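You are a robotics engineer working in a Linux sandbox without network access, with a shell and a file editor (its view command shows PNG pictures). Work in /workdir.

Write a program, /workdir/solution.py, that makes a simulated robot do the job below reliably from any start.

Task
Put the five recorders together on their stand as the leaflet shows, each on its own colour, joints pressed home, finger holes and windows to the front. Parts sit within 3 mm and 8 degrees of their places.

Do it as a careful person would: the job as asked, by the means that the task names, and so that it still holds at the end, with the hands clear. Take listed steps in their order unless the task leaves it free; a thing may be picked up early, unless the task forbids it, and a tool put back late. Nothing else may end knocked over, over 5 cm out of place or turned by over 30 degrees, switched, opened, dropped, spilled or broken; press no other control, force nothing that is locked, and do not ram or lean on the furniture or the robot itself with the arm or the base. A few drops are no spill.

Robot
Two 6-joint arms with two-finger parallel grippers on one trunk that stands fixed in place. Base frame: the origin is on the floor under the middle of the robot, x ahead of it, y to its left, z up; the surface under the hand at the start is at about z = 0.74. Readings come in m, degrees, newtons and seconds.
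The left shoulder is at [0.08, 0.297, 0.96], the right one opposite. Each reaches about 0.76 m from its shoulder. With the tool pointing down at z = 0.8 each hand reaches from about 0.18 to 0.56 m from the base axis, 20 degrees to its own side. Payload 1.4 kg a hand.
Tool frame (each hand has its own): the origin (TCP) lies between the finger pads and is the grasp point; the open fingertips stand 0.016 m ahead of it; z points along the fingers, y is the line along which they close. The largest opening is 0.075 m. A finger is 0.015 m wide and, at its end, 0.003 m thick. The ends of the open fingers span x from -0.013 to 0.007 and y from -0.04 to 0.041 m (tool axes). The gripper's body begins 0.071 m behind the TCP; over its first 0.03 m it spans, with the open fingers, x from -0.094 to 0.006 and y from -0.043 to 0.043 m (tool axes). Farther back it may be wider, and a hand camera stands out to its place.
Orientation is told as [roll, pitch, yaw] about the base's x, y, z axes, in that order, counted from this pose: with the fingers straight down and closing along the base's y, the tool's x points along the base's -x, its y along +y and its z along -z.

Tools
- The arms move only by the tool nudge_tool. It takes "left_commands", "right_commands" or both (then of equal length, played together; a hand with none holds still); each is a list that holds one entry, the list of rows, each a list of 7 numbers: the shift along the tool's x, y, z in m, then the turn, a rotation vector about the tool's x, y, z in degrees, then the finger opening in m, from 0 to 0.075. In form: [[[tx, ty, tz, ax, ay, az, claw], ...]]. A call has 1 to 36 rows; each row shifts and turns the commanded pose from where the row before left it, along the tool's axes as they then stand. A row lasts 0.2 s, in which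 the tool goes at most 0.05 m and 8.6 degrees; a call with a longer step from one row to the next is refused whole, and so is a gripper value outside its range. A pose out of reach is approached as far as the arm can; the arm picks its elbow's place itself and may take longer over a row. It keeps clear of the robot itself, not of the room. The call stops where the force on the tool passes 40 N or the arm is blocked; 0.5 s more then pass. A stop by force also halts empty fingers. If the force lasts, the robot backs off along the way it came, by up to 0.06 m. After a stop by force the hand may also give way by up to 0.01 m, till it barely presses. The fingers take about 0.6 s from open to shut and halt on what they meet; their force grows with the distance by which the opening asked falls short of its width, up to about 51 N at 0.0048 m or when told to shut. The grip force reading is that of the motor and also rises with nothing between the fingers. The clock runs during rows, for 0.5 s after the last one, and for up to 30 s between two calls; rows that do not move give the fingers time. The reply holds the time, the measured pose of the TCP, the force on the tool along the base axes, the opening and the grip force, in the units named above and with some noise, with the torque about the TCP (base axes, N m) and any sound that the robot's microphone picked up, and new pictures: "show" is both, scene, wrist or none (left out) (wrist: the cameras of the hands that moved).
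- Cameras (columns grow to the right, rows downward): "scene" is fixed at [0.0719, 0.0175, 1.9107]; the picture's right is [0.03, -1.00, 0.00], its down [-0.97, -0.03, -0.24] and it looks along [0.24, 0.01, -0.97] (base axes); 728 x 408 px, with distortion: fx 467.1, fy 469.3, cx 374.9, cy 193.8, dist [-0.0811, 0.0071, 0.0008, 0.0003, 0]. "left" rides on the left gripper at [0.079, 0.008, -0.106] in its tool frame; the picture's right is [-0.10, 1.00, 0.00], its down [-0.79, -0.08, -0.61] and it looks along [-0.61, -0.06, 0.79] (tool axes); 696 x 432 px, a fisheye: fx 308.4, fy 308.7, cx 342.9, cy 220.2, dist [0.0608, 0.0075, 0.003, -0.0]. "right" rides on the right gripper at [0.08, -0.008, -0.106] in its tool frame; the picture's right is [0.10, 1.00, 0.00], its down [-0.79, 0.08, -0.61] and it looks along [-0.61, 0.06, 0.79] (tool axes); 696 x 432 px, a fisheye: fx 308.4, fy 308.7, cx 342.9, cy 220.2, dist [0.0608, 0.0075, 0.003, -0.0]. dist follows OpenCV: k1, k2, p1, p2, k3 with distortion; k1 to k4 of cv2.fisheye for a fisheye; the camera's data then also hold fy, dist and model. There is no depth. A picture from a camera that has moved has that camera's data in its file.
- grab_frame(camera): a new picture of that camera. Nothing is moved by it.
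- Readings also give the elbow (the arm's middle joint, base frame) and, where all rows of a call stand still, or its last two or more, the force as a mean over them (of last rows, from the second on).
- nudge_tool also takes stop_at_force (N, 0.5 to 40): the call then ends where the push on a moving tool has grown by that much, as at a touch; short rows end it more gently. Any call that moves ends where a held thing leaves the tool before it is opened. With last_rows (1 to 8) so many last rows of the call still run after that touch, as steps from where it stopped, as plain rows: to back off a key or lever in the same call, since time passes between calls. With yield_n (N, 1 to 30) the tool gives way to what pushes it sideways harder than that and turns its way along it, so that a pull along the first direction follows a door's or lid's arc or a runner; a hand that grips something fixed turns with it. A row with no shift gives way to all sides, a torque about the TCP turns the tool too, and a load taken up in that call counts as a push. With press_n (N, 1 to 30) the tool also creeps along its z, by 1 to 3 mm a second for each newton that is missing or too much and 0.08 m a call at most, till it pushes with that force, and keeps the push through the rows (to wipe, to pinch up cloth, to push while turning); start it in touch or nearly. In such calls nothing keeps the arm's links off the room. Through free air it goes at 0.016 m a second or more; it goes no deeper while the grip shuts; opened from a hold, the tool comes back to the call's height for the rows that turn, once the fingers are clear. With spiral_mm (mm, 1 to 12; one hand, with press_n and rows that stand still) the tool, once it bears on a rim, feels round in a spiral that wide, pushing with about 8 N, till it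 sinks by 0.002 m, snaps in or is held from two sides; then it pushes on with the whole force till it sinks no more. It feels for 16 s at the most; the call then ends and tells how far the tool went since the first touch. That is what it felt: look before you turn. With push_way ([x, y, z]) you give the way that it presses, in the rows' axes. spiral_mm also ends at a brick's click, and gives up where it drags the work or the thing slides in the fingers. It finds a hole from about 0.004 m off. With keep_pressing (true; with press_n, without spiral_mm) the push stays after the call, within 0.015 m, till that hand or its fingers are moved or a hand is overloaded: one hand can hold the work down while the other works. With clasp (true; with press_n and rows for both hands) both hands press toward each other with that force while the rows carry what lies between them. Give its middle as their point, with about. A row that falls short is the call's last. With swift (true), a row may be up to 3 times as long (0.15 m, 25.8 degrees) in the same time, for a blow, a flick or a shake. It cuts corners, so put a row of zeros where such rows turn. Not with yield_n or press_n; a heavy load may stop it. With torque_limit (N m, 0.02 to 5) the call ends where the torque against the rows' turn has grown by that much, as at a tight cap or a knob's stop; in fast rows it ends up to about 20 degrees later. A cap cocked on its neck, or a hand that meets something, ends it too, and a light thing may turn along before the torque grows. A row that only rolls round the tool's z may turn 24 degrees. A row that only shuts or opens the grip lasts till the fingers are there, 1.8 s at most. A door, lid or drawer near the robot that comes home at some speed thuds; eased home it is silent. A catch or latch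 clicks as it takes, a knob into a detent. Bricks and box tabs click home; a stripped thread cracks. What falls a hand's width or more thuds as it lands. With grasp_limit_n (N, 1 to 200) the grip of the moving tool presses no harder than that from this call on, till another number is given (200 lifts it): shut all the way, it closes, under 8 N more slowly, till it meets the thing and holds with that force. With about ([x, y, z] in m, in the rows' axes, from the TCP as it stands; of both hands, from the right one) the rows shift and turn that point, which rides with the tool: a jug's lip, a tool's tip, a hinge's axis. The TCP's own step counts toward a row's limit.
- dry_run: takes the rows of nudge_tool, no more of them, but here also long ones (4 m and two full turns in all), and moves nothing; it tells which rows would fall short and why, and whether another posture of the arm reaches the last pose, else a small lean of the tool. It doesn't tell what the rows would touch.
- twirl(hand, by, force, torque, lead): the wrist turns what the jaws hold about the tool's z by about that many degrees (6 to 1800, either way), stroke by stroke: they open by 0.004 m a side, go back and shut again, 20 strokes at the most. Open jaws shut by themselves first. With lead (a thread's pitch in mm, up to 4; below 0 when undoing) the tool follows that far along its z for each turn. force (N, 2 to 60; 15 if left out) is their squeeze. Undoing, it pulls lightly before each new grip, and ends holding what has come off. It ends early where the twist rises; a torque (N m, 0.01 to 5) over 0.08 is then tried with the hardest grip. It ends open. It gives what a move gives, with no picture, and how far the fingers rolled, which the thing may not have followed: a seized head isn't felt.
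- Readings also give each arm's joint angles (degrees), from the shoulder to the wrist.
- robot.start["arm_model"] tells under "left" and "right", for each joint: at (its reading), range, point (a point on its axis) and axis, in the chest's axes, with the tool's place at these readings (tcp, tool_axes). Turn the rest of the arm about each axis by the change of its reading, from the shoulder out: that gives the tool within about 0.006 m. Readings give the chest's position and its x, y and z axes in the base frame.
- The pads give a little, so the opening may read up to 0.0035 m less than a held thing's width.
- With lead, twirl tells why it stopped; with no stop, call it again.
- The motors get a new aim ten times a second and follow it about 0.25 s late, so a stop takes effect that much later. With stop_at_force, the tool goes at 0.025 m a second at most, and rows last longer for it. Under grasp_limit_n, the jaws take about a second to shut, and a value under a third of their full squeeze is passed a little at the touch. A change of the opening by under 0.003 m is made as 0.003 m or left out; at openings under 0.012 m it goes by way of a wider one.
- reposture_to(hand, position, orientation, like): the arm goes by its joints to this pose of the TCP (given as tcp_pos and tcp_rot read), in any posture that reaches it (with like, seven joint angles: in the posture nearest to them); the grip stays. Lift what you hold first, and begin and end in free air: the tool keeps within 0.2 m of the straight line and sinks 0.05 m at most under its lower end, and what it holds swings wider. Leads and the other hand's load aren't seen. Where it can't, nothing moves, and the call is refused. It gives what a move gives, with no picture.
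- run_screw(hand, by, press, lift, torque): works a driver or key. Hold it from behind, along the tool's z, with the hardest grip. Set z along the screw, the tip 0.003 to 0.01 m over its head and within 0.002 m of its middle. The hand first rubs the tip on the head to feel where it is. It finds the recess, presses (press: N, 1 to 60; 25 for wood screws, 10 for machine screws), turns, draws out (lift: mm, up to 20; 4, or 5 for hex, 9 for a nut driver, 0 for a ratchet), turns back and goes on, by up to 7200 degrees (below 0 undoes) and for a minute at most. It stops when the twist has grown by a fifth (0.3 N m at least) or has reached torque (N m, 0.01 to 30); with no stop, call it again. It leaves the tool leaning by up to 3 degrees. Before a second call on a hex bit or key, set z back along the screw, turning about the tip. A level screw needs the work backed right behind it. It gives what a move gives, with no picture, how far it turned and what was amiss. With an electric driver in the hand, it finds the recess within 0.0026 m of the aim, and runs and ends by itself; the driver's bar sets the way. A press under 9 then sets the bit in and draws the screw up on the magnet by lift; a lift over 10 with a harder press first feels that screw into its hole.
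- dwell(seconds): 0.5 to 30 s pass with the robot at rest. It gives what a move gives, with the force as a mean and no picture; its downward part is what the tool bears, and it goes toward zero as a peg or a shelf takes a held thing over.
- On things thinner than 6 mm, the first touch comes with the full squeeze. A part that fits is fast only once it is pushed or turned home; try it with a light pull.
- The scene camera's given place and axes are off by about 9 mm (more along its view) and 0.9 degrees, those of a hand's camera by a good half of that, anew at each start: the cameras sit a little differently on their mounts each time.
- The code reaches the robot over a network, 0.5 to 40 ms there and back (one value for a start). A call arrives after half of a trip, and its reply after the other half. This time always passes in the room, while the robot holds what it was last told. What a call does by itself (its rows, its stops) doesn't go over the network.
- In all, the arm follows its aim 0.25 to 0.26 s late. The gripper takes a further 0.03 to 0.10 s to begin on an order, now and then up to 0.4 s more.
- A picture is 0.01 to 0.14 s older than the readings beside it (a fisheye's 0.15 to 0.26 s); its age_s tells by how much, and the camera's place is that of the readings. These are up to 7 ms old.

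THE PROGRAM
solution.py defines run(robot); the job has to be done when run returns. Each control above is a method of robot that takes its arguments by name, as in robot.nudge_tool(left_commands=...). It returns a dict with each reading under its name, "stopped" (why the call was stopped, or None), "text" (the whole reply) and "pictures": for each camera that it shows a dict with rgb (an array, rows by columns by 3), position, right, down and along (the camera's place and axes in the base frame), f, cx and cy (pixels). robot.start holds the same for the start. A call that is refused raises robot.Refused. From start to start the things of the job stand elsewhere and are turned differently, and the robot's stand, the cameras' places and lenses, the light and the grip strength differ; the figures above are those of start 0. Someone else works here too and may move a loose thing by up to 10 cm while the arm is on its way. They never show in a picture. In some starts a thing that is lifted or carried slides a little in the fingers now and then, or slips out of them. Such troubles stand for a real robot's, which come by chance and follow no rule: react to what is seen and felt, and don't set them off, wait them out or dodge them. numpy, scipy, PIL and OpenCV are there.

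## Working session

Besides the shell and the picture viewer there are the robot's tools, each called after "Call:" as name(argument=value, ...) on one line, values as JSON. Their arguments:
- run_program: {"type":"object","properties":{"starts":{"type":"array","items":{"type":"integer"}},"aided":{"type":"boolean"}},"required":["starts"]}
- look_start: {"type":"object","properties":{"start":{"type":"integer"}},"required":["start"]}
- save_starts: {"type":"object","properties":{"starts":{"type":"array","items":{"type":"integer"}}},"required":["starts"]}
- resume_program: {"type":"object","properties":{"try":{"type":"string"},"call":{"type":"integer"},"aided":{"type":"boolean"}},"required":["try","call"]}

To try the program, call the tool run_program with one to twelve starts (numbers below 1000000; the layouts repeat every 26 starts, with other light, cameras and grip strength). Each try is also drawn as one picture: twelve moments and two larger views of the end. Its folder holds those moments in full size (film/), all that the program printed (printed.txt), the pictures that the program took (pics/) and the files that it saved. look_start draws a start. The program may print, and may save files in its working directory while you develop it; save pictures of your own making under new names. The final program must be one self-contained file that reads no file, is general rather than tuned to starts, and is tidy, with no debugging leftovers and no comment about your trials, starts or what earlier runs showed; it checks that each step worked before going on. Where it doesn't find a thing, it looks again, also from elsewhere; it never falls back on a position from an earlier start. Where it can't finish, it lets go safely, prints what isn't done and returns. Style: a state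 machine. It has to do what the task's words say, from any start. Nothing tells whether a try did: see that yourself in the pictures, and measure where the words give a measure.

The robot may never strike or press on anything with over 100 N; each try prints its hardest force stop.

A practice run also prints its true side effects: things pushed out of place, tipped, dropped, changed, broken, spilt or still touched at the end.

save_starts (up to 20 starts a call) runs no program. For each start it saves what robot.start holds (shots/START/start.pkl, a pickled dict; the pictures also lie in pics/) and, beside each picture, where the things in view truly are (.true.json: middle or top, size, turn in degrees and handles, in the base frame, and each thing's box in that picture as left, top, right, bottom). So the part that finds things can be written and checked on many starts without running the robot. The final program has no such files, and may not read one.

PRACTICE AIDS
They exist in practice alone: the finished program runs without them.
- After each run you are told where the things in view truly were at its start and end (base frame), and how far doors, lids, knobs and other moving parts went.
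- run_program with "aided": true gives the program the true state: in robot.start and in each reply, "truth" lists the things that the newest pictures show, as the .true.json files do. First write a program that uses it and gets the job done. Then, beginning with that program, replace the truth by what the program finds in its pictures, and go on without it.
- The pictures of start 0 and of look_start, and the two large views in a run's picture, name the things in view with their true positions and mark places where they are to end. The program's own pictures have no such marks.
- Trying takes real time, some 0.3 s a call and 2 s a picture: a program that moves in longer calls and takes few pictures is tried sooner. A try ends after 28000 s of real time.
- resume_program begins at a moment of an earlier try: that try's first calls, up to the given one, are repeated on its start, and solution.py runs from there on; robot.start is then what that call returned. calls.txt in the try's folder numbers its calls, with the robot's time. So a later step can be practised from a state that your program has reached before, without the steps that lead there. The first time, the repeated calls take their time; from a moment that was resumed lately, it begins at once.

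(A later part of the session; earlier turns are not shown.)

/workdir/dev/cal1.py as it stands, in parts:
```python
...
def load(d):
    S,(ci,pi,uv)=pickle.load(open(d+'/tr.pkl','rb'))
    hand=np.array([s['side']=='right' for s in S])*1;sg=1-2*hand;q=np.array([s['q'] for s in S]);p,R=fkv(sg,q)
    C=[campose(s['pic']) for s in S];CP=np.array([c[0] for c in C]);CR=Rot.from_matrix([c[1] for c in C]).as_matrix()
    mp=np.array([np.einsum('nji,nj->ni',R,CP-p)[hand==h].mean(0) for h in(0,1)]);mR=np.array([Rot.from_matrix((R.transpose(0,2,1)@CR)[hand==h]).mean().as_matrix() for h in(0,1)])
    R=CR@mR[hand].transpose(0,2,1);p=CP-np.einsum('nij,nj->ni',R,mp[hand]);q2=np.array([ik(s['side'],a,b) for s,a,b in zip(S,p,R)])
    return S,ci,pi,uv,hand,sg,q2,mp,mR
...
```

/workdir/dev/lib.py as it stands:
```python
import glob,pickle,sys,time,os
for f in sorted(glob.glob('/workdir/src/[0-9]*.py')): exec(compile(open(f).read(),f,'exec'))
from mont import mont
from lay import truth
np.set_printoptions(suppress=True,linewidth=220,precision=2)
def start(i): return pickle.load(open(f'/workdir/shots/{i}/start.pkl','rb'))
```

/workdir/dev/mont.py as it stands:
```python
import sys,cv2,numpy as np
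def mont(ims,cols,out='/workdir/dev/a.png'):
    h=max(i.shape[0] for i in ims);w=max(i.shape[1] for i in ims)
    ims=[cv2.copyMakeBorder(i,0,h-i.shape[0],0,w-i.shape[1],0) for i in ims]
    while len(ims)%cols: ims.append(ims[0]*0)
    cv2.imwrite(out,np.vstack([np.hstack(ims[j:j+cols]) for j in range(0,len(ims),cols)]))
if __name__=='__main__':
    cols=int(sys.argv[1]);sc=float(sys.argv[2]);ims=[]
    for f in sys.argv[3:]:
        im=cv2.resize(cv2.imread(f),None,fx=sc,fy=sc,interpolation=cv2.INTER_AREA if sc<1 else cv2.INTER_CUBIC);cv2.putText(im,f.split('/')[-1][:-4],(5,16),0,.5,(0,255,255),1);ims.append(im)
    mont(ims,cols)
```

Call:
run_program(starts=[0,4,6,9,11,13,18,20,21,22,24], aided=true)

```text
start 0: the program ran to its end; ended at 50 s after 28 calls; force stops 0; side effects: none; picture: runs/015_start0/film.png
truly, at the start (base frame, m): red recorder foot middle [0.559, 0.145, 0.765], turned -79.0 degrees; cream recorder foot middle [0.329, -0.451, 0.773], turned 69.0 degrees; brown recorder foot middle [0.582, -0.168, 0.773], turned 125.0 degrees; blue recorder foot middle [0.235, 0.277, 0.773], turned 35.0 degrees; green recorder foot middle [0.248, -0.316, 0.765], turned -128.0 degrees; red recorder body middle [0.376, -0.283, 0.817], turned -46.0 degrees; red recorder head middle [0.258, 0.206, 0.753], turned 20.0 degrees; cream recorder body middle [0.419, -0.218, 0.835], turned -83.0 degrees; cream recorder head middle [0.46, 0.338, 0.755], turned 111.0 degrees; brown recorder body middle [0.487, -0.329, 0.835], turned -38.0 degrees; brown recorder head middle [0.317, 0.098, 0.755], turned 82.0 degrees; blue recorder body middle [0.453, -0.274, 0.835], turned -68.0 degrees; blue recorder head middle [0.504, 0.53, 0.755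], turned 74.0 degrees; green recorder body middle [0.411, -0.339, 0.817], turned -30.0 degrees; green recorder head middle [0.309, 0.391, 0.753], turned -79.0 degrees; drying board middle [0.423, -0.292, 0.762], turned -58.0 degrees
truly, at the end (base frame, m): red recorder foot middle [0.559, 0.145, 0.765], turned -79.0 degrees; cream recorder foot middle [0.329, -0.451, 0.773], turned 69.0 degrees; brown recorder foot middle [0.582, -0.168, 0.773], turned 125.0 degrees; blue recorder foot middle [0.235, 0.277, 0.773], turned 35.0 degrees; green recorder foot middle [0.248, -0.316, 0.765], turned -128.0 degrees; red recorder body middle [0.376, -0.283, 0.817], turned -46.0 degrees; red recorder head middle [0.258, 0.206, 0.753], turned 20.0 degrees; cream recorder body middle [0.419, -0.218, 0.835], turned -83.0 degrees; cream recorder head middle [0.46, 0.338, 0.755], turned 111.0 degrees; brown recorder body middle [0.487, -0.329, 0.835], turned -38.0 degrees; brown recorder head middle [0.317, 0.098, 0.755], turned 82.0 degrees; blue recorder body middle [0.453, -0.274, 0.835], turned -68.0 degrees; blue recorder head middle [0.504, 0.53, 0.755], turned 74.0 degrees; green recorder body middle [0.411, -0.339, 0.817], turned -30.0 degrees; green recorder head middle [0.309, 0.391, 0.753], turned -79.0 degrees; recorder stand middle [0.45, 0.05, 0.773], turned -90.0 degrees
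[[[0.2, -0.1, -0.6, -0.1, -0.1, 0.1], [-0.1, 0.0, -0.1, 0.4, 0.0, 0.0]], [[-0.0, -0.0, -0.3, 0.3, -0.1, 0.0], [0.1, -0.2, -0.2, -0.0, 0.0, -0.1]]] 72

start 4: the program ran to its end; ended at 49 s after 28 calls; force stops 0; side effects: none; picture: runs/015_start4/film.png
truly, at the start (base frame, m): red recorder foot middle [0.453, 0.246, 0.765], turned 81.0 degrees; cream recorder foot middle [0.308, -0.521, 0.773], turned 9.0 degrees; brown recorder foot middle [0.244, -0.375, 0.773], turned 92.0 degrees; blue recorder foot middle [0.276, -0.066, 0.773], turned 105.0 degrees; green recorder foot middle [0.286, -0.194, 0.765], turned -142.0 degrees; red recorder body middle [0.334, -0.338, 0.817], turned -91.0 degrees; red recorder head middle [0.28, 0.332, 0.753], turned -63.0 degrees; cream recorder body middle [0.409, -0.323, 0.835], turned -128.0 degrees; cream recorder head middle [0.396, 0.318, 0.755], turned -10.0 degrees; brown recorder body middle [0.38, -0.449, 0.835], turned -83.0 degrees; brown recorder head middle [0.515, 0.306, 0.755], turned -94.0 degrees; blue recorder body middle [0.395, -0.386, 0.835], turned -113.0 degrees; blue recorder head middle [0.604, 0.168, 0.755], turned 104.0 degrees; green recorder body middle [0.319, -0.402, 0.817], turned -75.0 degrees; green recorder head middle [0.431, 0.425, 0.753], turned 95.0 degrees; drying board middle [0.361, -0.378, 0.762], turned -103.0 degrees
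truly, at the end (base frame, m): red recorder foot middle [0.453, 0.246, 0.765], turned 81.0 degrees; cream recorder foot middle [0.308, -0.521, 0.773], turned 9.0 degrees; brown recorder foot middle [0.244, -0.375, 0.773], turned 92.0 degrees; blue recorder foot middle [0.276, -0.066, 0.773], turned 105.0 degrees; green recorder foot middle [0.286, -0.194, 0.765], turned -142.0 degrees; red recorder body middle [0.334, -0.338, 0.817], turned -91.0 degrees; red recorder head middle [0.28, 0.332, 0.753], turned -63.0 degrees; cream recorder body middle [0.409, -0.323, 0.835], turned -128.0 degrees; cream recorder head middle [0.396, 0.318, 0.755], turned -10.0 degrees; brown recorder body middle [0.38, -0.449, 0.835], turned -83.0 degrees; brown recorder head middle [0.515, 0.306, 0.755], turned -94.0 degrees; blue recorder body middle [0.395, -0.386, 0.835], turned -113.0 degrees; blue recorder head middle [0.604, 0.168, 0.755], turned 104.0 degrees; green recorder body middle [0.319, -0.402, 0.817], turned -75.0 degrees; green recorder head middle [0.431, 0.425, 0.753], turned 95.0 degrees; drying board middle [0.361, -0.378, 0.762], turned -103.0 degrees
[[[0.0, 0.0, -0.3, 0.2, -0.0, 0.2], [0.1, -0.2, -0.1, 0.0, 0.0, -0.0]], [[-0.2, -0.1, -0.2, -0.3, -0.3, -0.2], [-0.0, 0.0, -0.3, 0.2, 0.2, -0.2]]] 80

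start 6: the program ran to its end; ended at 50 s after 28 calls; force stops 0; side effects: none; picture: runs/015_start6/film.png
truly, at the start (base frame, m): red recorder foot middle [0.41, 0.088, 0.765], turned -86.0 degrees; cream recorder foot middle [0.322, 0.054, 0.773], turned 46.0 degrees; brown recorder foot middle [0.356, -0.229, 0.773], turned 27.0 degrees; blue recorder foot middle [0.609, 0.354, 0.773], turned -98.0 degrees; green recorder foot middle [0.372, -0.548, 0.765], turned -140.0 degrees; red recorder body middle [0.489, -0.384, 0.817], turned -59.0 degrees; red recorder head middle [0.382, 0.337, 0.753], turned 77.0 degrees; cream recorder body middle [0.545, -0.331, 0.835], turned -96.0 degrees; cream recorder head middle [0.402, -0.076, 0.755], turned -110.0 degrees; brown recorder body middle [0.587, -0.454, 0.835], turned -51.0 degrees; brown recorder head middle [0.586, 0.204, 0.755], turned 168.0 degrees; blue recorder body middle [0.566, -0.393, 0.835], turned -81.0 degrees; blue recorder head middle [0.506, 0.482, 0.755], turned -137.0 degrees; green recorder body middle [0.511, -0.447, 0.817], turned -43.0 degrees; green recorder head middle [0.752, 0.359, 0.753], turned 150.0 degrees; recorder stand middle [0.5, -0.05, 0.773], turned -90.0 degrees
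truly, at the end (base frame, m): red recorder foot middle [0.41, 0.088, 0.765], turned -86.0 degrees; cream recorder foot middle [0.322, 0.054, 0.773], turned 46.0 degrees; brown recorder foot middle [0.356, -0.229, 0.773], turned 27.0 degrees; blue recorder foot middle [0.609, 0.354, 0.773], turned -98.0 degrees; green recorder foot middle [0.372, -0.548, 0.765], turned -140.0 degrees; red recorder body middle [0.489, -0.384, 0.817], turned -59.0 degrees; red recorder head middle [0.382, 0.337, 0.753], turned 77.0 degrees; cream recorder body middle [0.545, -0.331, 0.835], turned -96.0 degrees; cream recorder head middle [0.402, -0.076, 0.755], turned -110.0 degrees; brown recorder body middle [0.587, -0.454, 0.835], turned -51.0 degrees; brown recorder head middle [0.586, 0.204, 0.755], turned 168.0 degrees; blue recorder body middle [0.566, -0.393, 0.835], turned -81.0 degrees; blue recorder head middle [0.506, 0.482, 0.755], turned -137.0 degrees; green recorder body middle [0.511, -0.447, 0.817], turned -43.0 degrees; green recorder head middle [0.752, 0.359, 0.753], turned 150.0 degrees; drying board middle [0.533, -0.404, 0.762], turned -71.0 degrees
[[[0.1, 0.1, -0.3, 0.0, -0.1, 0.1], [-0.1, -0.3, -0.1, -0.2, 0.0, -0.1]], [[0.2, -0.2, -0.3, -0.0, 0.0, 0.1], [-0.1, -0.0, -0.0, -0.1, 0.0, 0.1]]] 77

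start 9: the program ran to its end; ended at 50 s after 28 calls; force stops 0; side effects: none; picture: runs/015_start9/film.png
truly, at the start (base frame, m): red recorder foot middle [0.49, 0.451, 0.765], turned 74.0 degrees; cream recorder foot middle [0.244, -0.066, 0.773], turned -14.0 degrees; brown recorder foot middle [0.254, -0.127, 0.773], turned -110.0 degrees; blue recorder foot middle [0.53, 0.219, 0.773], turned 161.0 degrees; green recorder foot middle [0.336, -0.48, 0.765], turned 70.0 degrees; red recorder body middle [0.323, -0.296, 0.817], turned -88.0 degrees; red recorder head middle [0.383, 0.457, 0.753], turned 66.0 degrees; cream recorder body middle [0.397, -0.277, 0.835], turned -125.0 degrees; cream recorder head middle [0.461, 0.346, 0.755], turned 102.0 degrees; brown recorder body middle [0.375, -0.405, 0.835], turned -80.0 degrees; brown recorder head middle [0.528, 0.08, 0.755], turned 142.0 degrees; blue recorder body middle [0.386, -0.341, 0.835], turned -110.0 degrees; blue recorder head middle [0.213, 0.276, 0.755], turned -82.0 degrees; green recorder body middle [0.311, -0.361, 0.817], turned -72.0 degrees; green recorder head middle [0.284, 0.06, 0.753], turned 106.0 degrees; drying board middle [0.352, -0.335, 0.762], turned -100.0 degrees
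truly, at the end (base frame, m): red recorder foot middle [0.49, 0.451, 0.765], turned 74.0 degrees; cream recorder foot middle [0.244, -0.066, 0.773], turned -14.0 degrees; brown recorder foot middle [0.254, -0.127, 0.773], turned -110.0 degrees; blue recorder foot middle [0.53, 0.219, 0.773], turned 161.0 degrees; green recorder foot middle [0.336, -0.48, 0.765], turned 70.0 degrees; red recorder body middle [0.323, -0.296, 0.817], turned -88.0 degrees; red recorder head middle [0.383, 0.457, 0.753], turned 66.0 degrees; cream recorder body middle [0.397, -0.277, 0.835], turned -125.0 degrees; cream recorder head middle [0.461, 0.346, 0.755], turned 102.0 degrees; brown recorder body middle [0.375, -0.405, 0.835], turned -80.0 degrees; brown recorder head middle [0.528, 0.08, 0.755], turned 142.0 degrees; blue recorder body middle [0.386, -0.341, 0.835], turned -110.0 degrees; blue recorder head middle [0.213, 0.276, 0.755], turned -82.0 degrees; green recorder body middle [0.311, -0.361, 0.817], turned -72.0 degrees; green recorder head middle [0.284, 0.06, 0.753], turned 106.0 degrees; drying board middle [0.352, -0.335, 0.762], turned -100.0 degrees
[[[-0.1, 0.1, -0.0, 0.1, -0.2, 0.1], [-0.0, -0.2, -0.3, -0.1, 0.2, -0.2]], [[-0.0, -0.2, -0.1, 0.0, -0.3, -0.1], [0.2, -0.1, -0.1, -0.0, 0.3, 0.1]]] 79

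start 11: the program ran to its end; ended at 50 s after 28 calls; force stops 0; side effects: none; picture: runs/015_start11/film.png
truly, at the start (base frame, m): red recorder foot middle [0.351, -0.073, 0.765], turned 24.0 degrees; cream recorder foot middle [0.337, -0.255, 0.773], turned -122.0 degrees; brown recorder foot middle [0.421, -0.372, 0.773], turned -112.0 degrees; blue recorder foot middle [0.375, 0.103, 0.773], turned -32.0 degrees; green recorder foot middle [0.288, -0.375, 0.765], turned 71.0 degrees; red recorder body middle [0.504, -0.353, 0.817], turned -73.0 degrees; red recorder head middle [0.292, 0.029, 0.753], turned 180.0 degrees; cream recorder body middle [0.571, -0.316, 0.835], turned -110.0 degrees; cream recorder head middle [0.405, 0.29, 0.755], turned -52.0 degrees; brown recorder body middle [0.582, -0.446, 0.835], turned -65.0 degrees; brown recorder head middle [0.641, 0.024, 0.755], turned 76.0 degrees; blue recorder body middle [0.577, -0.381, 0.835], turned -95.0 degrees; blue recorder head middle [0.682, 0.447, 0.755], turned 12.0 degrees; green recorder body middle [0.51, -0.419, 0.817], turned -57.0 degrees; green recorder head middle [0.298, 0.327, 0.753], turned -88.0 degrees; recorder stand middle [0.5, -0.05, 0.773], turned -90.0 degrees
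truly, at the end (base frame, m): red recorder foot middle [0.351, -0.073, 0.765], turned 24.0 degrees; cream recorder foot middle [0.337, -0.255, 0.773], turned -122.0 degrees; brown recorder foot middle [0.421, -0.372, 0.773], turned -112.0 degrees; blue recorder foot middle [0.375, 0.103, 0.773], turned -32.0 degrees; green recorder foot middle [0.288, -0.375, 0.765], turned 71.0 degrees; red recorder body middle [0.504, -0.353, 0.817], turned -73.0 degrees; red recorder head middle [0.292, 0.029, 0.753], turned 180.0 degrees; cream recorder body middle [0.571, -0.316, 0.835], turned -110.0 degrees; cream recorder head middle [0.405, 0.29, 0.755], turned -52.0 degrees; brown recorder body middle [0.582, -0.446, 0.835], turned -65.0 degrees; brown recorder head middle [0.641, 0.024, 0.755], turned 76.0 degrees; blue recorder body middle [0.577, -0.381, 0.835], turned -95.0 degrees; blue recorder head middle [0.682, 0.447, 0.755], turned 12.0 degrees; green recorder body middle [0.51, -0.419, 0.817], turned -57.0 degrees; green recorder head middle [0.298, 0.327, 0.753], turned -88.0 degrees; drying board middle [0.542, -0.384, 0.762], turned -85.0 degrees
[[[0.1, 0.0, -0.0, -0.3, -0.1, 0.1], [-0.0, -0.3, -0.1, 0.1, 0.3, -0.1]], [[0.1, -0.0, -0.4, -0.1, -0.2, 0.0], [-0.0, -0.0, -0.2, 0.1, 0.2, -0.0]]] 82

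start 13: the program ran to its end; ended at 50 s after 28 calls; force stops 0; side effects: none; picture: runs/015_start13/film.png
truly, at the start (base frame, m): red recorder foot middle [0.247, 0.442, 0.765], turned -104.0 degrees; cream recorder foot middle [0.267, 0.032, 0.773], turned 114.0 degrees; brown recorder foot middle [0.284, -0.102, 0.773], turned -99.0 degrees; blue recorder foot middle [0.625, 0.541, 0.773], turned 27.0 degrees; green recorder foot middle [0.434, -0.382, 0.765], turned 96.0 degrees; red recorder body middle [0.453, -0.213, 0.817], turned -68.0 degrees; red recorder head middle [0.319, 0.162, 0.753], turned -89.0 degrees; cream recorder body middle [0.517, -0.17, 0.835], turned -105.0 degrees; cream recorder head middle [0.436, 0.419, 0.755], turned -163.0 degrees; brown recorder body middle [0.539, -0.298, 0.835], turned -60.0 degrees; brown recorder head middle [0.272, 0.333, 0.755], turned -49.0 degrees; blue recorder body middle [0.528, -0.234, 0.835], turned -90.0 degrees; blue recorder head middle [0.409, 0.336, 0.755], turned -152.0 degrees; green recorder body middle [0.465, -0.278, 0.817], turned -52.0 degrees; green recorder head middle [0.489, 0.345, 0.753], turned 30.0 degrees; drying board middle [0.493, -0.24, 0.762], turned -80.0 degrees
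truly, at the end (base frame, m): red recorder foot middle [0.247, 0.442, 0.765], turned -104.0 degrees; cream recorder foot middle [0.267, 0.032, 0.773], turned 114.0 degrees; brown recorder foot middle [0.284, -0.102, 0.773], turned -99.0 degrees; blue recorder foot middle [0.625, 0.541, 0.773], turned 27.0 degrees; green recorder foot middle [0.434, -0.382, 0.765], turned 96.0 degrees; red recorder body middle [0.453, -0.213, 0.817], turned -68.0 degrees; red recorder head middle [0.319, 0.162, 0.753], turned -89.0 degrees; cream recorder body middle [0.517, -0.17, 0.835], turned -105.0 degrees; cream recorder head middle [0.436, 0.419, 0.755], turned -163.0 degrees; brown recorder body middle [0.539, -0.298, 0.835], turned -60.0 degrees; brown recorder head middle [0.272, 0.333, 0.755], turned -49.0 degrees; blue recorder body middle [0.528, -0.234, 0.835], turned -90.0 degrees; blue recorder head middle [0.409, 0.336, 0.755], turned -152.0 degrees; green recorder body middle [0.465, -0.278, 0.817], turned -52.0 degrees; green recorder head middle [0.489, 0.345, 0.753], turned 30.0 degrees; recorder stand middle [0.45, 0.1, 0.773], turned -90.0 degrees
[[[0.0, 0.2, 0.0, -0.1, 0.0, 0.0], [-0.0, -0.3, -0.3, -0.0, -0.2, -0.2]], [[0.0, -0.0, -0.5, -0.2, -0.3, -0.1], [-0.1, 0.1, -0.2, 0.1, 0.3, 0.1]]] 83

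start 18: the program ran to its end; ended at 49 s after 28 calls; force stops 0; side effects: none; picture: runs/015_start18/film.png
truly, at the start (base frame, m): red recorder foot middle [0.505, 0.188, 0.765], turned 180.0 degrees; cream recorder foot middle [0.236, -0.351, 0.773], turned -151.0 degrees; brown recorder foot middle [0.295, -0.432, 0.773], turned -162.0 degrees; blue recorder foot middle [0.553, 0.263, 0.773], turned -121.0 degrees; green recorder foot middle [0.245, -0.197, 0.765], turned -15.0 degrees; red recorder body middle [0.459, -0.386, 0.817], turned -89.0 degrees; red recorder head middle [0.294, 0.039, 0.753], turned -62.0 degrees; cream recorder body middle [0.534, -0.368, 0.835], turned -126.0 degrees; cream recorder head middle [0.395, 0.335, 0.755], turned -88.0 degrees; brown recorder body middle [0.509, -0.496, 0.835], turned -81.0 degrees; brown recorder head middle [0.287, 0.221, 0.755], turned 131.0 degrees; blue recorder body middle [0.522, -0.432, 0.835], turned -111.0 degrees; blue recorder head middle [0.656, 0.389, 0.755], turned -21.0 degrees; green recorder body middle [0.447, -0.451, 0.817], turned -73.0 degrees; green recorder head middle [0.218, 0.098, 0.753], turned -33.0 degrees; drying board middle [0.487, -0.425, 0.762], turned -101.0 degrees
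truly, at the end (base frame, m): red recorder foot middle [0.505, 0.188, 0.765], turned 180.0 degrees; cream recorder foot middle [0.236, -0.351, 0.773], turned -151.0 degrees; brown recorder foot middle [0.295, -0.432, 0.773], turned -162.0 degrees; blue recorder foot middle [0.553, 0.263, 0.773], turned -121.0 degrees; green recorder foot middle [0.245, -0.197, 0.765], turned -15.0 degrees; red recorder body middle [0.459, -0.386, 0.817], turned -89.0 degrees; red recorder head middle [0.294, 0.039, 0.753], turned -62.0 degrees; cream recorder body middle [0.534, -0.368, 0.835], turned -126.0 degrees; cream recorder head middle [0.395, 0.335, 0.755], turned -88.0 degrees; brown recorder body middle [0.509, -0.496, 0.835], turned -81.0 degrees; brown recorder head middle [0.287, 0.221, 0.755], turned 131.0 degrees; blue recorder body middle [0.522, -0.432, 0.835], turned -111.0 degrees; blue recorder head middle [0.656, 0.389, 0.755], turned -21.0 degrees; green recorder body middle [0.447, -0.451, 0.817], turned -73.0 degrees; green recorder head middle [0.218, 0.098, 0.753], turned -33.0 degrees; drying board middle [0.487, -0.425, 0.762], turned -101.0 degrees
[[[-0.1, 0.1, 0.1, 0.1, -0.1, 0.0], [0.2, -0.1, -0.3, 0.0, 0.1, -0.2]], [[0.1, -0.1, -0.0, -0.1, 0.0, -0.0], [0.1, -0.2, -0.0, -0.1, 0.0, 0.0]]] 79

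start 20: the program ran to its end; ended at 50 s after 28 calls; force stops 0; side effects: none; picture: runs/015_start20/film.png
truly, at the start (base frame, m): red recorder foot middle [0.776, 0.336, 0.765], turned -160.0 degrees; cream recorder foot middle [0.373, 0.011, 0.773], turned 13.0 degrees; brown recorder foot middle [0.666, -0.379, 0.773], turned 2.0 degrees; blue recorder foot middle [0.566, 0.324, 0.773], turned 36.0 degrees; green recorder foot middle [0.447, -0.08, 0.765], turned -53.0 degrees; red recorder body middle [0.442, -0.259, 0.817], turned -71.0 degrees; red recorder head middle [0.36, 0.244, 0.753], turned 64.0 degrees; cream recorder body middle [0.508, -0.219, 0.835], turned -108.0 degrees; cream recorder head middle [0.424, 0.229, 0.755], turned 60.0 degrees; brown recorder body middle [0.524, -0.348, 0.835], turned -63.0 degrees; brown recorder head middle [0.444, 0.134, 0.755], turned -124.0 degrees; blue recorder body middle [0.516, -0.283, 0.835], turned -93.0 degrees; blue recorder head middle [0.704, 0.235, 0.755], turned -1.0 degrees; green recorder body middle [0.451, -0.325, 0.817], turned -55.0 degrees; green recorder head middle [0.49, 0.497, 0.753], turned -63.0 degrees; drying board middle [0.481, -0.288, 0.762], turned -83.0 degrees
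truly, at the end (base frame, m): red recorder foot middle [0.776, 0.336, 0.765], turned -160.0 degrees; cream recorder foot middle [0.373, 0.011, 0.773], turned 13.0 degrees; brown recorder foot middle [0.666, -0.379, 0.773], turned 2.0 degrees; blue recorder foot middle [0.566, 0.324, 0.773], turned 36.0 degrees; green recorder foot middle [0.447, -0.08, 0.765], turned -53.0 degrees; red recorder body middle [0.442, -0.259, 0.817], turned -71.0 degrees; red recorder head middle [0.36, 0.244, 0.753], turned 64.0 degrees; cream recorder body middle [0.508, -0.219, 0.835], turned -108.0 degrees; cream recorder head middle [0.424, 0.229, 0.755], turned 60.0 degrees; brown recorder body middle [0.524, -0.348, 0.835], turned -63.0 degrees; brown recorder head middle [0.444, 0.134, 0.755], turned -124.0 degrees; blue recorder body middle [0.516, -0.283, 0.835], turned -93.0 degrees; blue recorder head middle [0.704, 0.235, 0.755], turned -1.0 degrees; green recorder body middle [0.451, -0.325, 0.817], turned -55.0 degrees; green recorder head middle [0.49, 0.497, 0.753], turned -63.0 degrees; recorder stand middle [0.55, 0.05, 0.773], turned -90.0 degrees
[[[0.0, -0.0, -0.2, -0.3, -0.1, -0.2], [-0.2, -0.1, -0.2, 0.3, 0.1, -0.1]], [[0.1, -0.1, -0.3, -0.2, -0.4, 0.0], [-0.1, -0.1, -0.2, 0.4, 0.3, -0.3]]] 80

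start 21: the program ran to its end; ended at 50 s after 28 calls; force stops 0; side effects: none; picture: runs/015_start21/film.png
truly, at the start (base frame, m): red recorder foot middle [0.314, 0.543, 0.765], turned -163.0 degrees; cream recorder foot middle [0.194, 0.01, 0.773], turned -143.0 degrees; brown recorder foot middle [0.206, -0.361, 0.773], turned 174.0 degrees; blue recorder foot middle [0.348, 0.447, 0.773], turned -105.0 degrees; green recorder foot middle [0.287, -0.384, 0.765], turned -150.0 degrees; red recorder body middle [0.488, -0.263, 0.817], turned -64.0 degrees; red recorder head middle [0.279, 0.041, 0.753], turned 93.0 degrees; cream recorder body middle [0.548, -0.215, 0.835], turned -101.0 degrees; cream recorder head middle [0.229, 0.269, 0.755], turned -44.0 degrees; brown recorder body middle [0.58, -0.341, 0.835], turned -56.0 degrees; brown recorder head middle [0.537, 0.036, 0.755], turned 88.0 degrees; blue recorder body middle [0.564, -0.278, 0.835], turned -86.0 degrees; blue recorder head middle [0.5, 0.53, 0.755], turned 152.0 degrees; green recorder body middle [0.504, -0.327, 0.817], turned -48.0 degrees; green recorder head middle [0.365, 0.325, 0.753], turned 17.0 degrees; drying board middle [0.53, -0.286, 0.762], turned -76.0 degrees
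truly, at the end (base frame, m): red recorder foot middle [0.314, 0.543, 0.765], turned -163.0 degrees; cream recorder foot middle [0.194, 0.01, 0.773], turned -143.0 degrees; brown recorder foot middle [0.206, -0.361, 0.773], turned 174.0 degrees; blue recorder foot middle [0.348, 0.447, 0.773], turned -105.0 degrees; green recorder foot middle [0.287, -0.384, 0.765], turned -150.0 degrees; red recorder body middle [0.488, -0.263, 0.817], turned -64.0 degrees; red recorder head middle [0.279, 0.041, 0.753], turned 93.0 degrees; cream recorder body middle [0.548, -0.215, 0.835], turned -101.0 degrees; cream recorder head middle [0.229, 0.269, 0.755], turned -44.0 degrees; brown recorder body middle [0.58, -0.341, 0.835], turned -56.0 degrees; brown recorder head middle [0.537, 0.036, 0.755], turned 88.0 degrees; blue recorder body middle [0.564, -0.278, 0.835], turned -86.0 degrees; blue recorder head middle [0.5, 0.53, 0.755], turned 152.0 degrees; green recorder body middle [0.504, -0.327, 0.817], turned -48.0 degrees; green recorder head middle [0.365, 0.325, 0.753], turned 17.0 degrees; recorder leaflet middle [0.745, 0.142, 0.873], turned -93.0 degrees
[[[0.1, 0.1, -0.2, 0.0, -0.2, 0.2], [0.0, -0.1, -0.1, 0.1, 0.2, -0.2]], [[-0.0, -0.1, -0.3, 0.1, -0.1, 0.0], [0.1, -0.0, -0.1, 0.1, 0.1, 0.0]]] 75

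start 22: the program ran to its end; ended at 49 s after 28 calls; force stops 0; side effects: none; picture: runs/015_start22/film.png
truly, at the start (base frame, m): red recorder foot middle [0.472, 0.535, 0.765], turned -66.0 degrees; cream recorder foot middle [0.277, -0.003, 0.773], turned 47.0 degrees; brown recorder foot middle [0.565, -0.04, 0.773], turned 79.0 degrees; blue recorder foot middle [0.341, 0.446, 0.773], turned 167.0 degrees; green recorder foot middle [0.56, -0.469, 0.765], turned -6.0 degrees; red recorder body middle [0.495, -0.233, 0.817], turned -87.0 degrees; red recorder head middle [0.496, 0.302, 0.753], turned 56.0 degrees; cream recorder body middle [0.569, -0.213, 0.835], turned -124.0 degrees; cream recorder head middle [0.586, 0.271, 0.755], turned 106.0 degrees; brown recorder body middle [0.549, -0.341, 0.835], turned -79.0 degrees; brown recorder head middle [0.341, 0.14, 0.755], turned 116.0 degrees; blue recorder body middle [0.559, -0.277, 0.835], turned -109.0 degrees; blue recorder head middle [0.535, 0.407, 0.755], turned 145.0 degrees; green recorder body middle [0.485, -0.298, 0.817], turned -71.0 degrees; green recorder head middle [0.55, 0.054, 0.753], turned -105.0 degrees; drying board middle [0.524, -0.271, 0.762], turned -99.0 degrees
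truly, at the end (base frame, m): red recorder foot middle [0.472, 0.535, 0.765], turned -66.0 degrees; cream recorder foot middle [0.277, -0.003, 0.773], turned 47.0 degrees; brown recorder foot middle [0.565, -0.04, 0.773], turned 79.0 degrees; blue recorder foot middle [0.341, 0.446, 0.773], turned 167.0 degrees; green recorder foot middle [0.56, -0.469, 0.765], turned -6.0 degrees; red recorder body middle [0.495, -0.233, 0.817], turned -87.0 degrees; red recorder head middle [0.496, 0.302, 0.753], turned 56.0 degrees; cream recorder body middle [0.569, -0.213, 0.835], turned -124.0 degrees; cream recorder head middle [0.586, 0.271, 0.755], turned 106.0 degrees; brown recorder body middle [0.549, -0.341, 0.835], turned -79.0 degrees; brown recorder head middle [0.341, 0.14, 0.755], turned 116.0 degrees; blue recorder body middle [0.559, -0.277, 0.835], turned -109.0 degrees; blue recorder head middle [0.535, 0.407, 0.755], turned 145.0 degrees; green recorder body middle [0.485, -0.298, 0.817], turned -71.0 degrees; green recorder head middle [0.55, 0.054, 0.753], turned -105.0 degrees; recorder leaflet middle [0.768, 0.13, 0.873], turned -97.0 degrees
[[[-0.1, 0.0, -0.1, -0.1, -0.4, -0.0], [0.0, -0.2, -0.1, 0.0, 0.3, 0.0]], [[0.0, 0.0, -0.4, -0.1, -0.3, -0.0], [-0.0, -0.0, -0.2, 0.2, 0.1, -0.2]]] 66

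start 24: the program ran to its end; ended at 50 s after 28 calls; force stops 0; side effects: none; picture: runs/015_start24/film.png
truly, at the start (base frame, m): red recorder foot middle [0.316, 0.19, 0.765], turned 114.0 degrees; cream recorder foot middle [0.423, -0.57, 0.773], turned -13.0 degrees; brown recorder foot middle [0.428, -0.412, 0.773], turned -154.0 degrees; blue recorder foot middle [0.587, 0.284, 0.773], turned -29.0 degrees; green recorder foot middle [0.409, -0.062, 0.765], turned -173.0 degrees; red recorder body middle [0.5, -0.324, 0.817], turned -76.0 degrees; red recorder head middle [0.385, 0.117, 0.753], turned 161.0 degrees; cream recorder body middle [0.569, -0.29, 0.835], turned -113.0 degrees; cream recorder head middle [0.468, 0.262, 0.755], turned -102.0 degrees; brown recorder body middle [0.573, -0.42, 0.835], turned -68.0 degrees; brown recorder head middle [0.584, 0.207, 0.755], turned -93.0 degrees; blue recorder body middle [0.571, -0.355, 0.835], turned -98.0 degrees; blue recorder head middle [0.428, 0.471, 0.755], turned 32.0 degrees; green recorder body middle [0.502, -0.39, 0.817], turned -60.0 degrees; green recorder head middle [0.322, -0.025, 0.753], turned -112.0 degrees; drying board middle [0.536, -0.356, 0.762], turned -88.0 degrees
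truly, at the end (base frame, m): red recorder foot middle [0.316, 0.19, 0.765], turned 114.0 degrees; cream recorder foot middle [0.423, -0.57, 0.773], turned -13.0 degrees; blue recorder foot middle [0.587, 0.284, 0.773], turned -29.0 degrees; green recorder foot middle [0.409, -0.062, 0.765], turned -173.0 degrees; red recorder head middle [0.385, 0.117, 0.753], turned 161.0 degrees; cream recorder head middle [0.468, 0.262, 0.755], turned -102.0 degrees; brown recorder body middle [0.573, -0.42, 0.835], turned -68.0 degrees; brown recorder head middle [0.584, 0.207, 0.755], turned -93.0 degrees; blue recorder body middle [0.571, -0.355, 0.835], turned -98.0 degrees; blue recorder head middle [0.428, 0.471, 0.755], turned 32.0 degrees; green recorder head middle [0.322, -0.025, 0.753], turned -112.0 degrees; recorder leaflet middle [0.757, 0.084, 0.873], turned -101.0 degrees; drying board middle [0.536, -0.356, 0.762], turned -88.0 degrees
[[[-0.0, -0.1, -0.1, 0.2, -0.1, 0.2], [0.1, -0.1, -0.1, -0.3, 0.0, -0.2]], [[0.1, -0.1, -0.1, -0.2, -0.3, 0.0], [-0.2, -0.2, -0.1, -0.0, 0.2, -0.1]]] 70
```

```bash
cd /workdir/dev; ls ../runs; python3 - <<'E'
from lib import *
V,st=pickle.load(open('../runs/014_start1/tour.pkl','rb'))
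mont([cv2.resize(v[0][::-1,::-1,::-1],None,fx=.45,fy=.45,interpolation=cv2.INTER_AREA) for v in V],6)
E
```

```text
002_start1
004_start0
005_start0
006_start0
006_start2
007_start0
008_start0
009_start0
010_start0
011_start0
012_start0
013_start0
014_start1
015_start0
015_start11
015_start13
015_start18
015_start20
015_start21
015_start22
015_start24
015_start4
015_start6
015_start9
```

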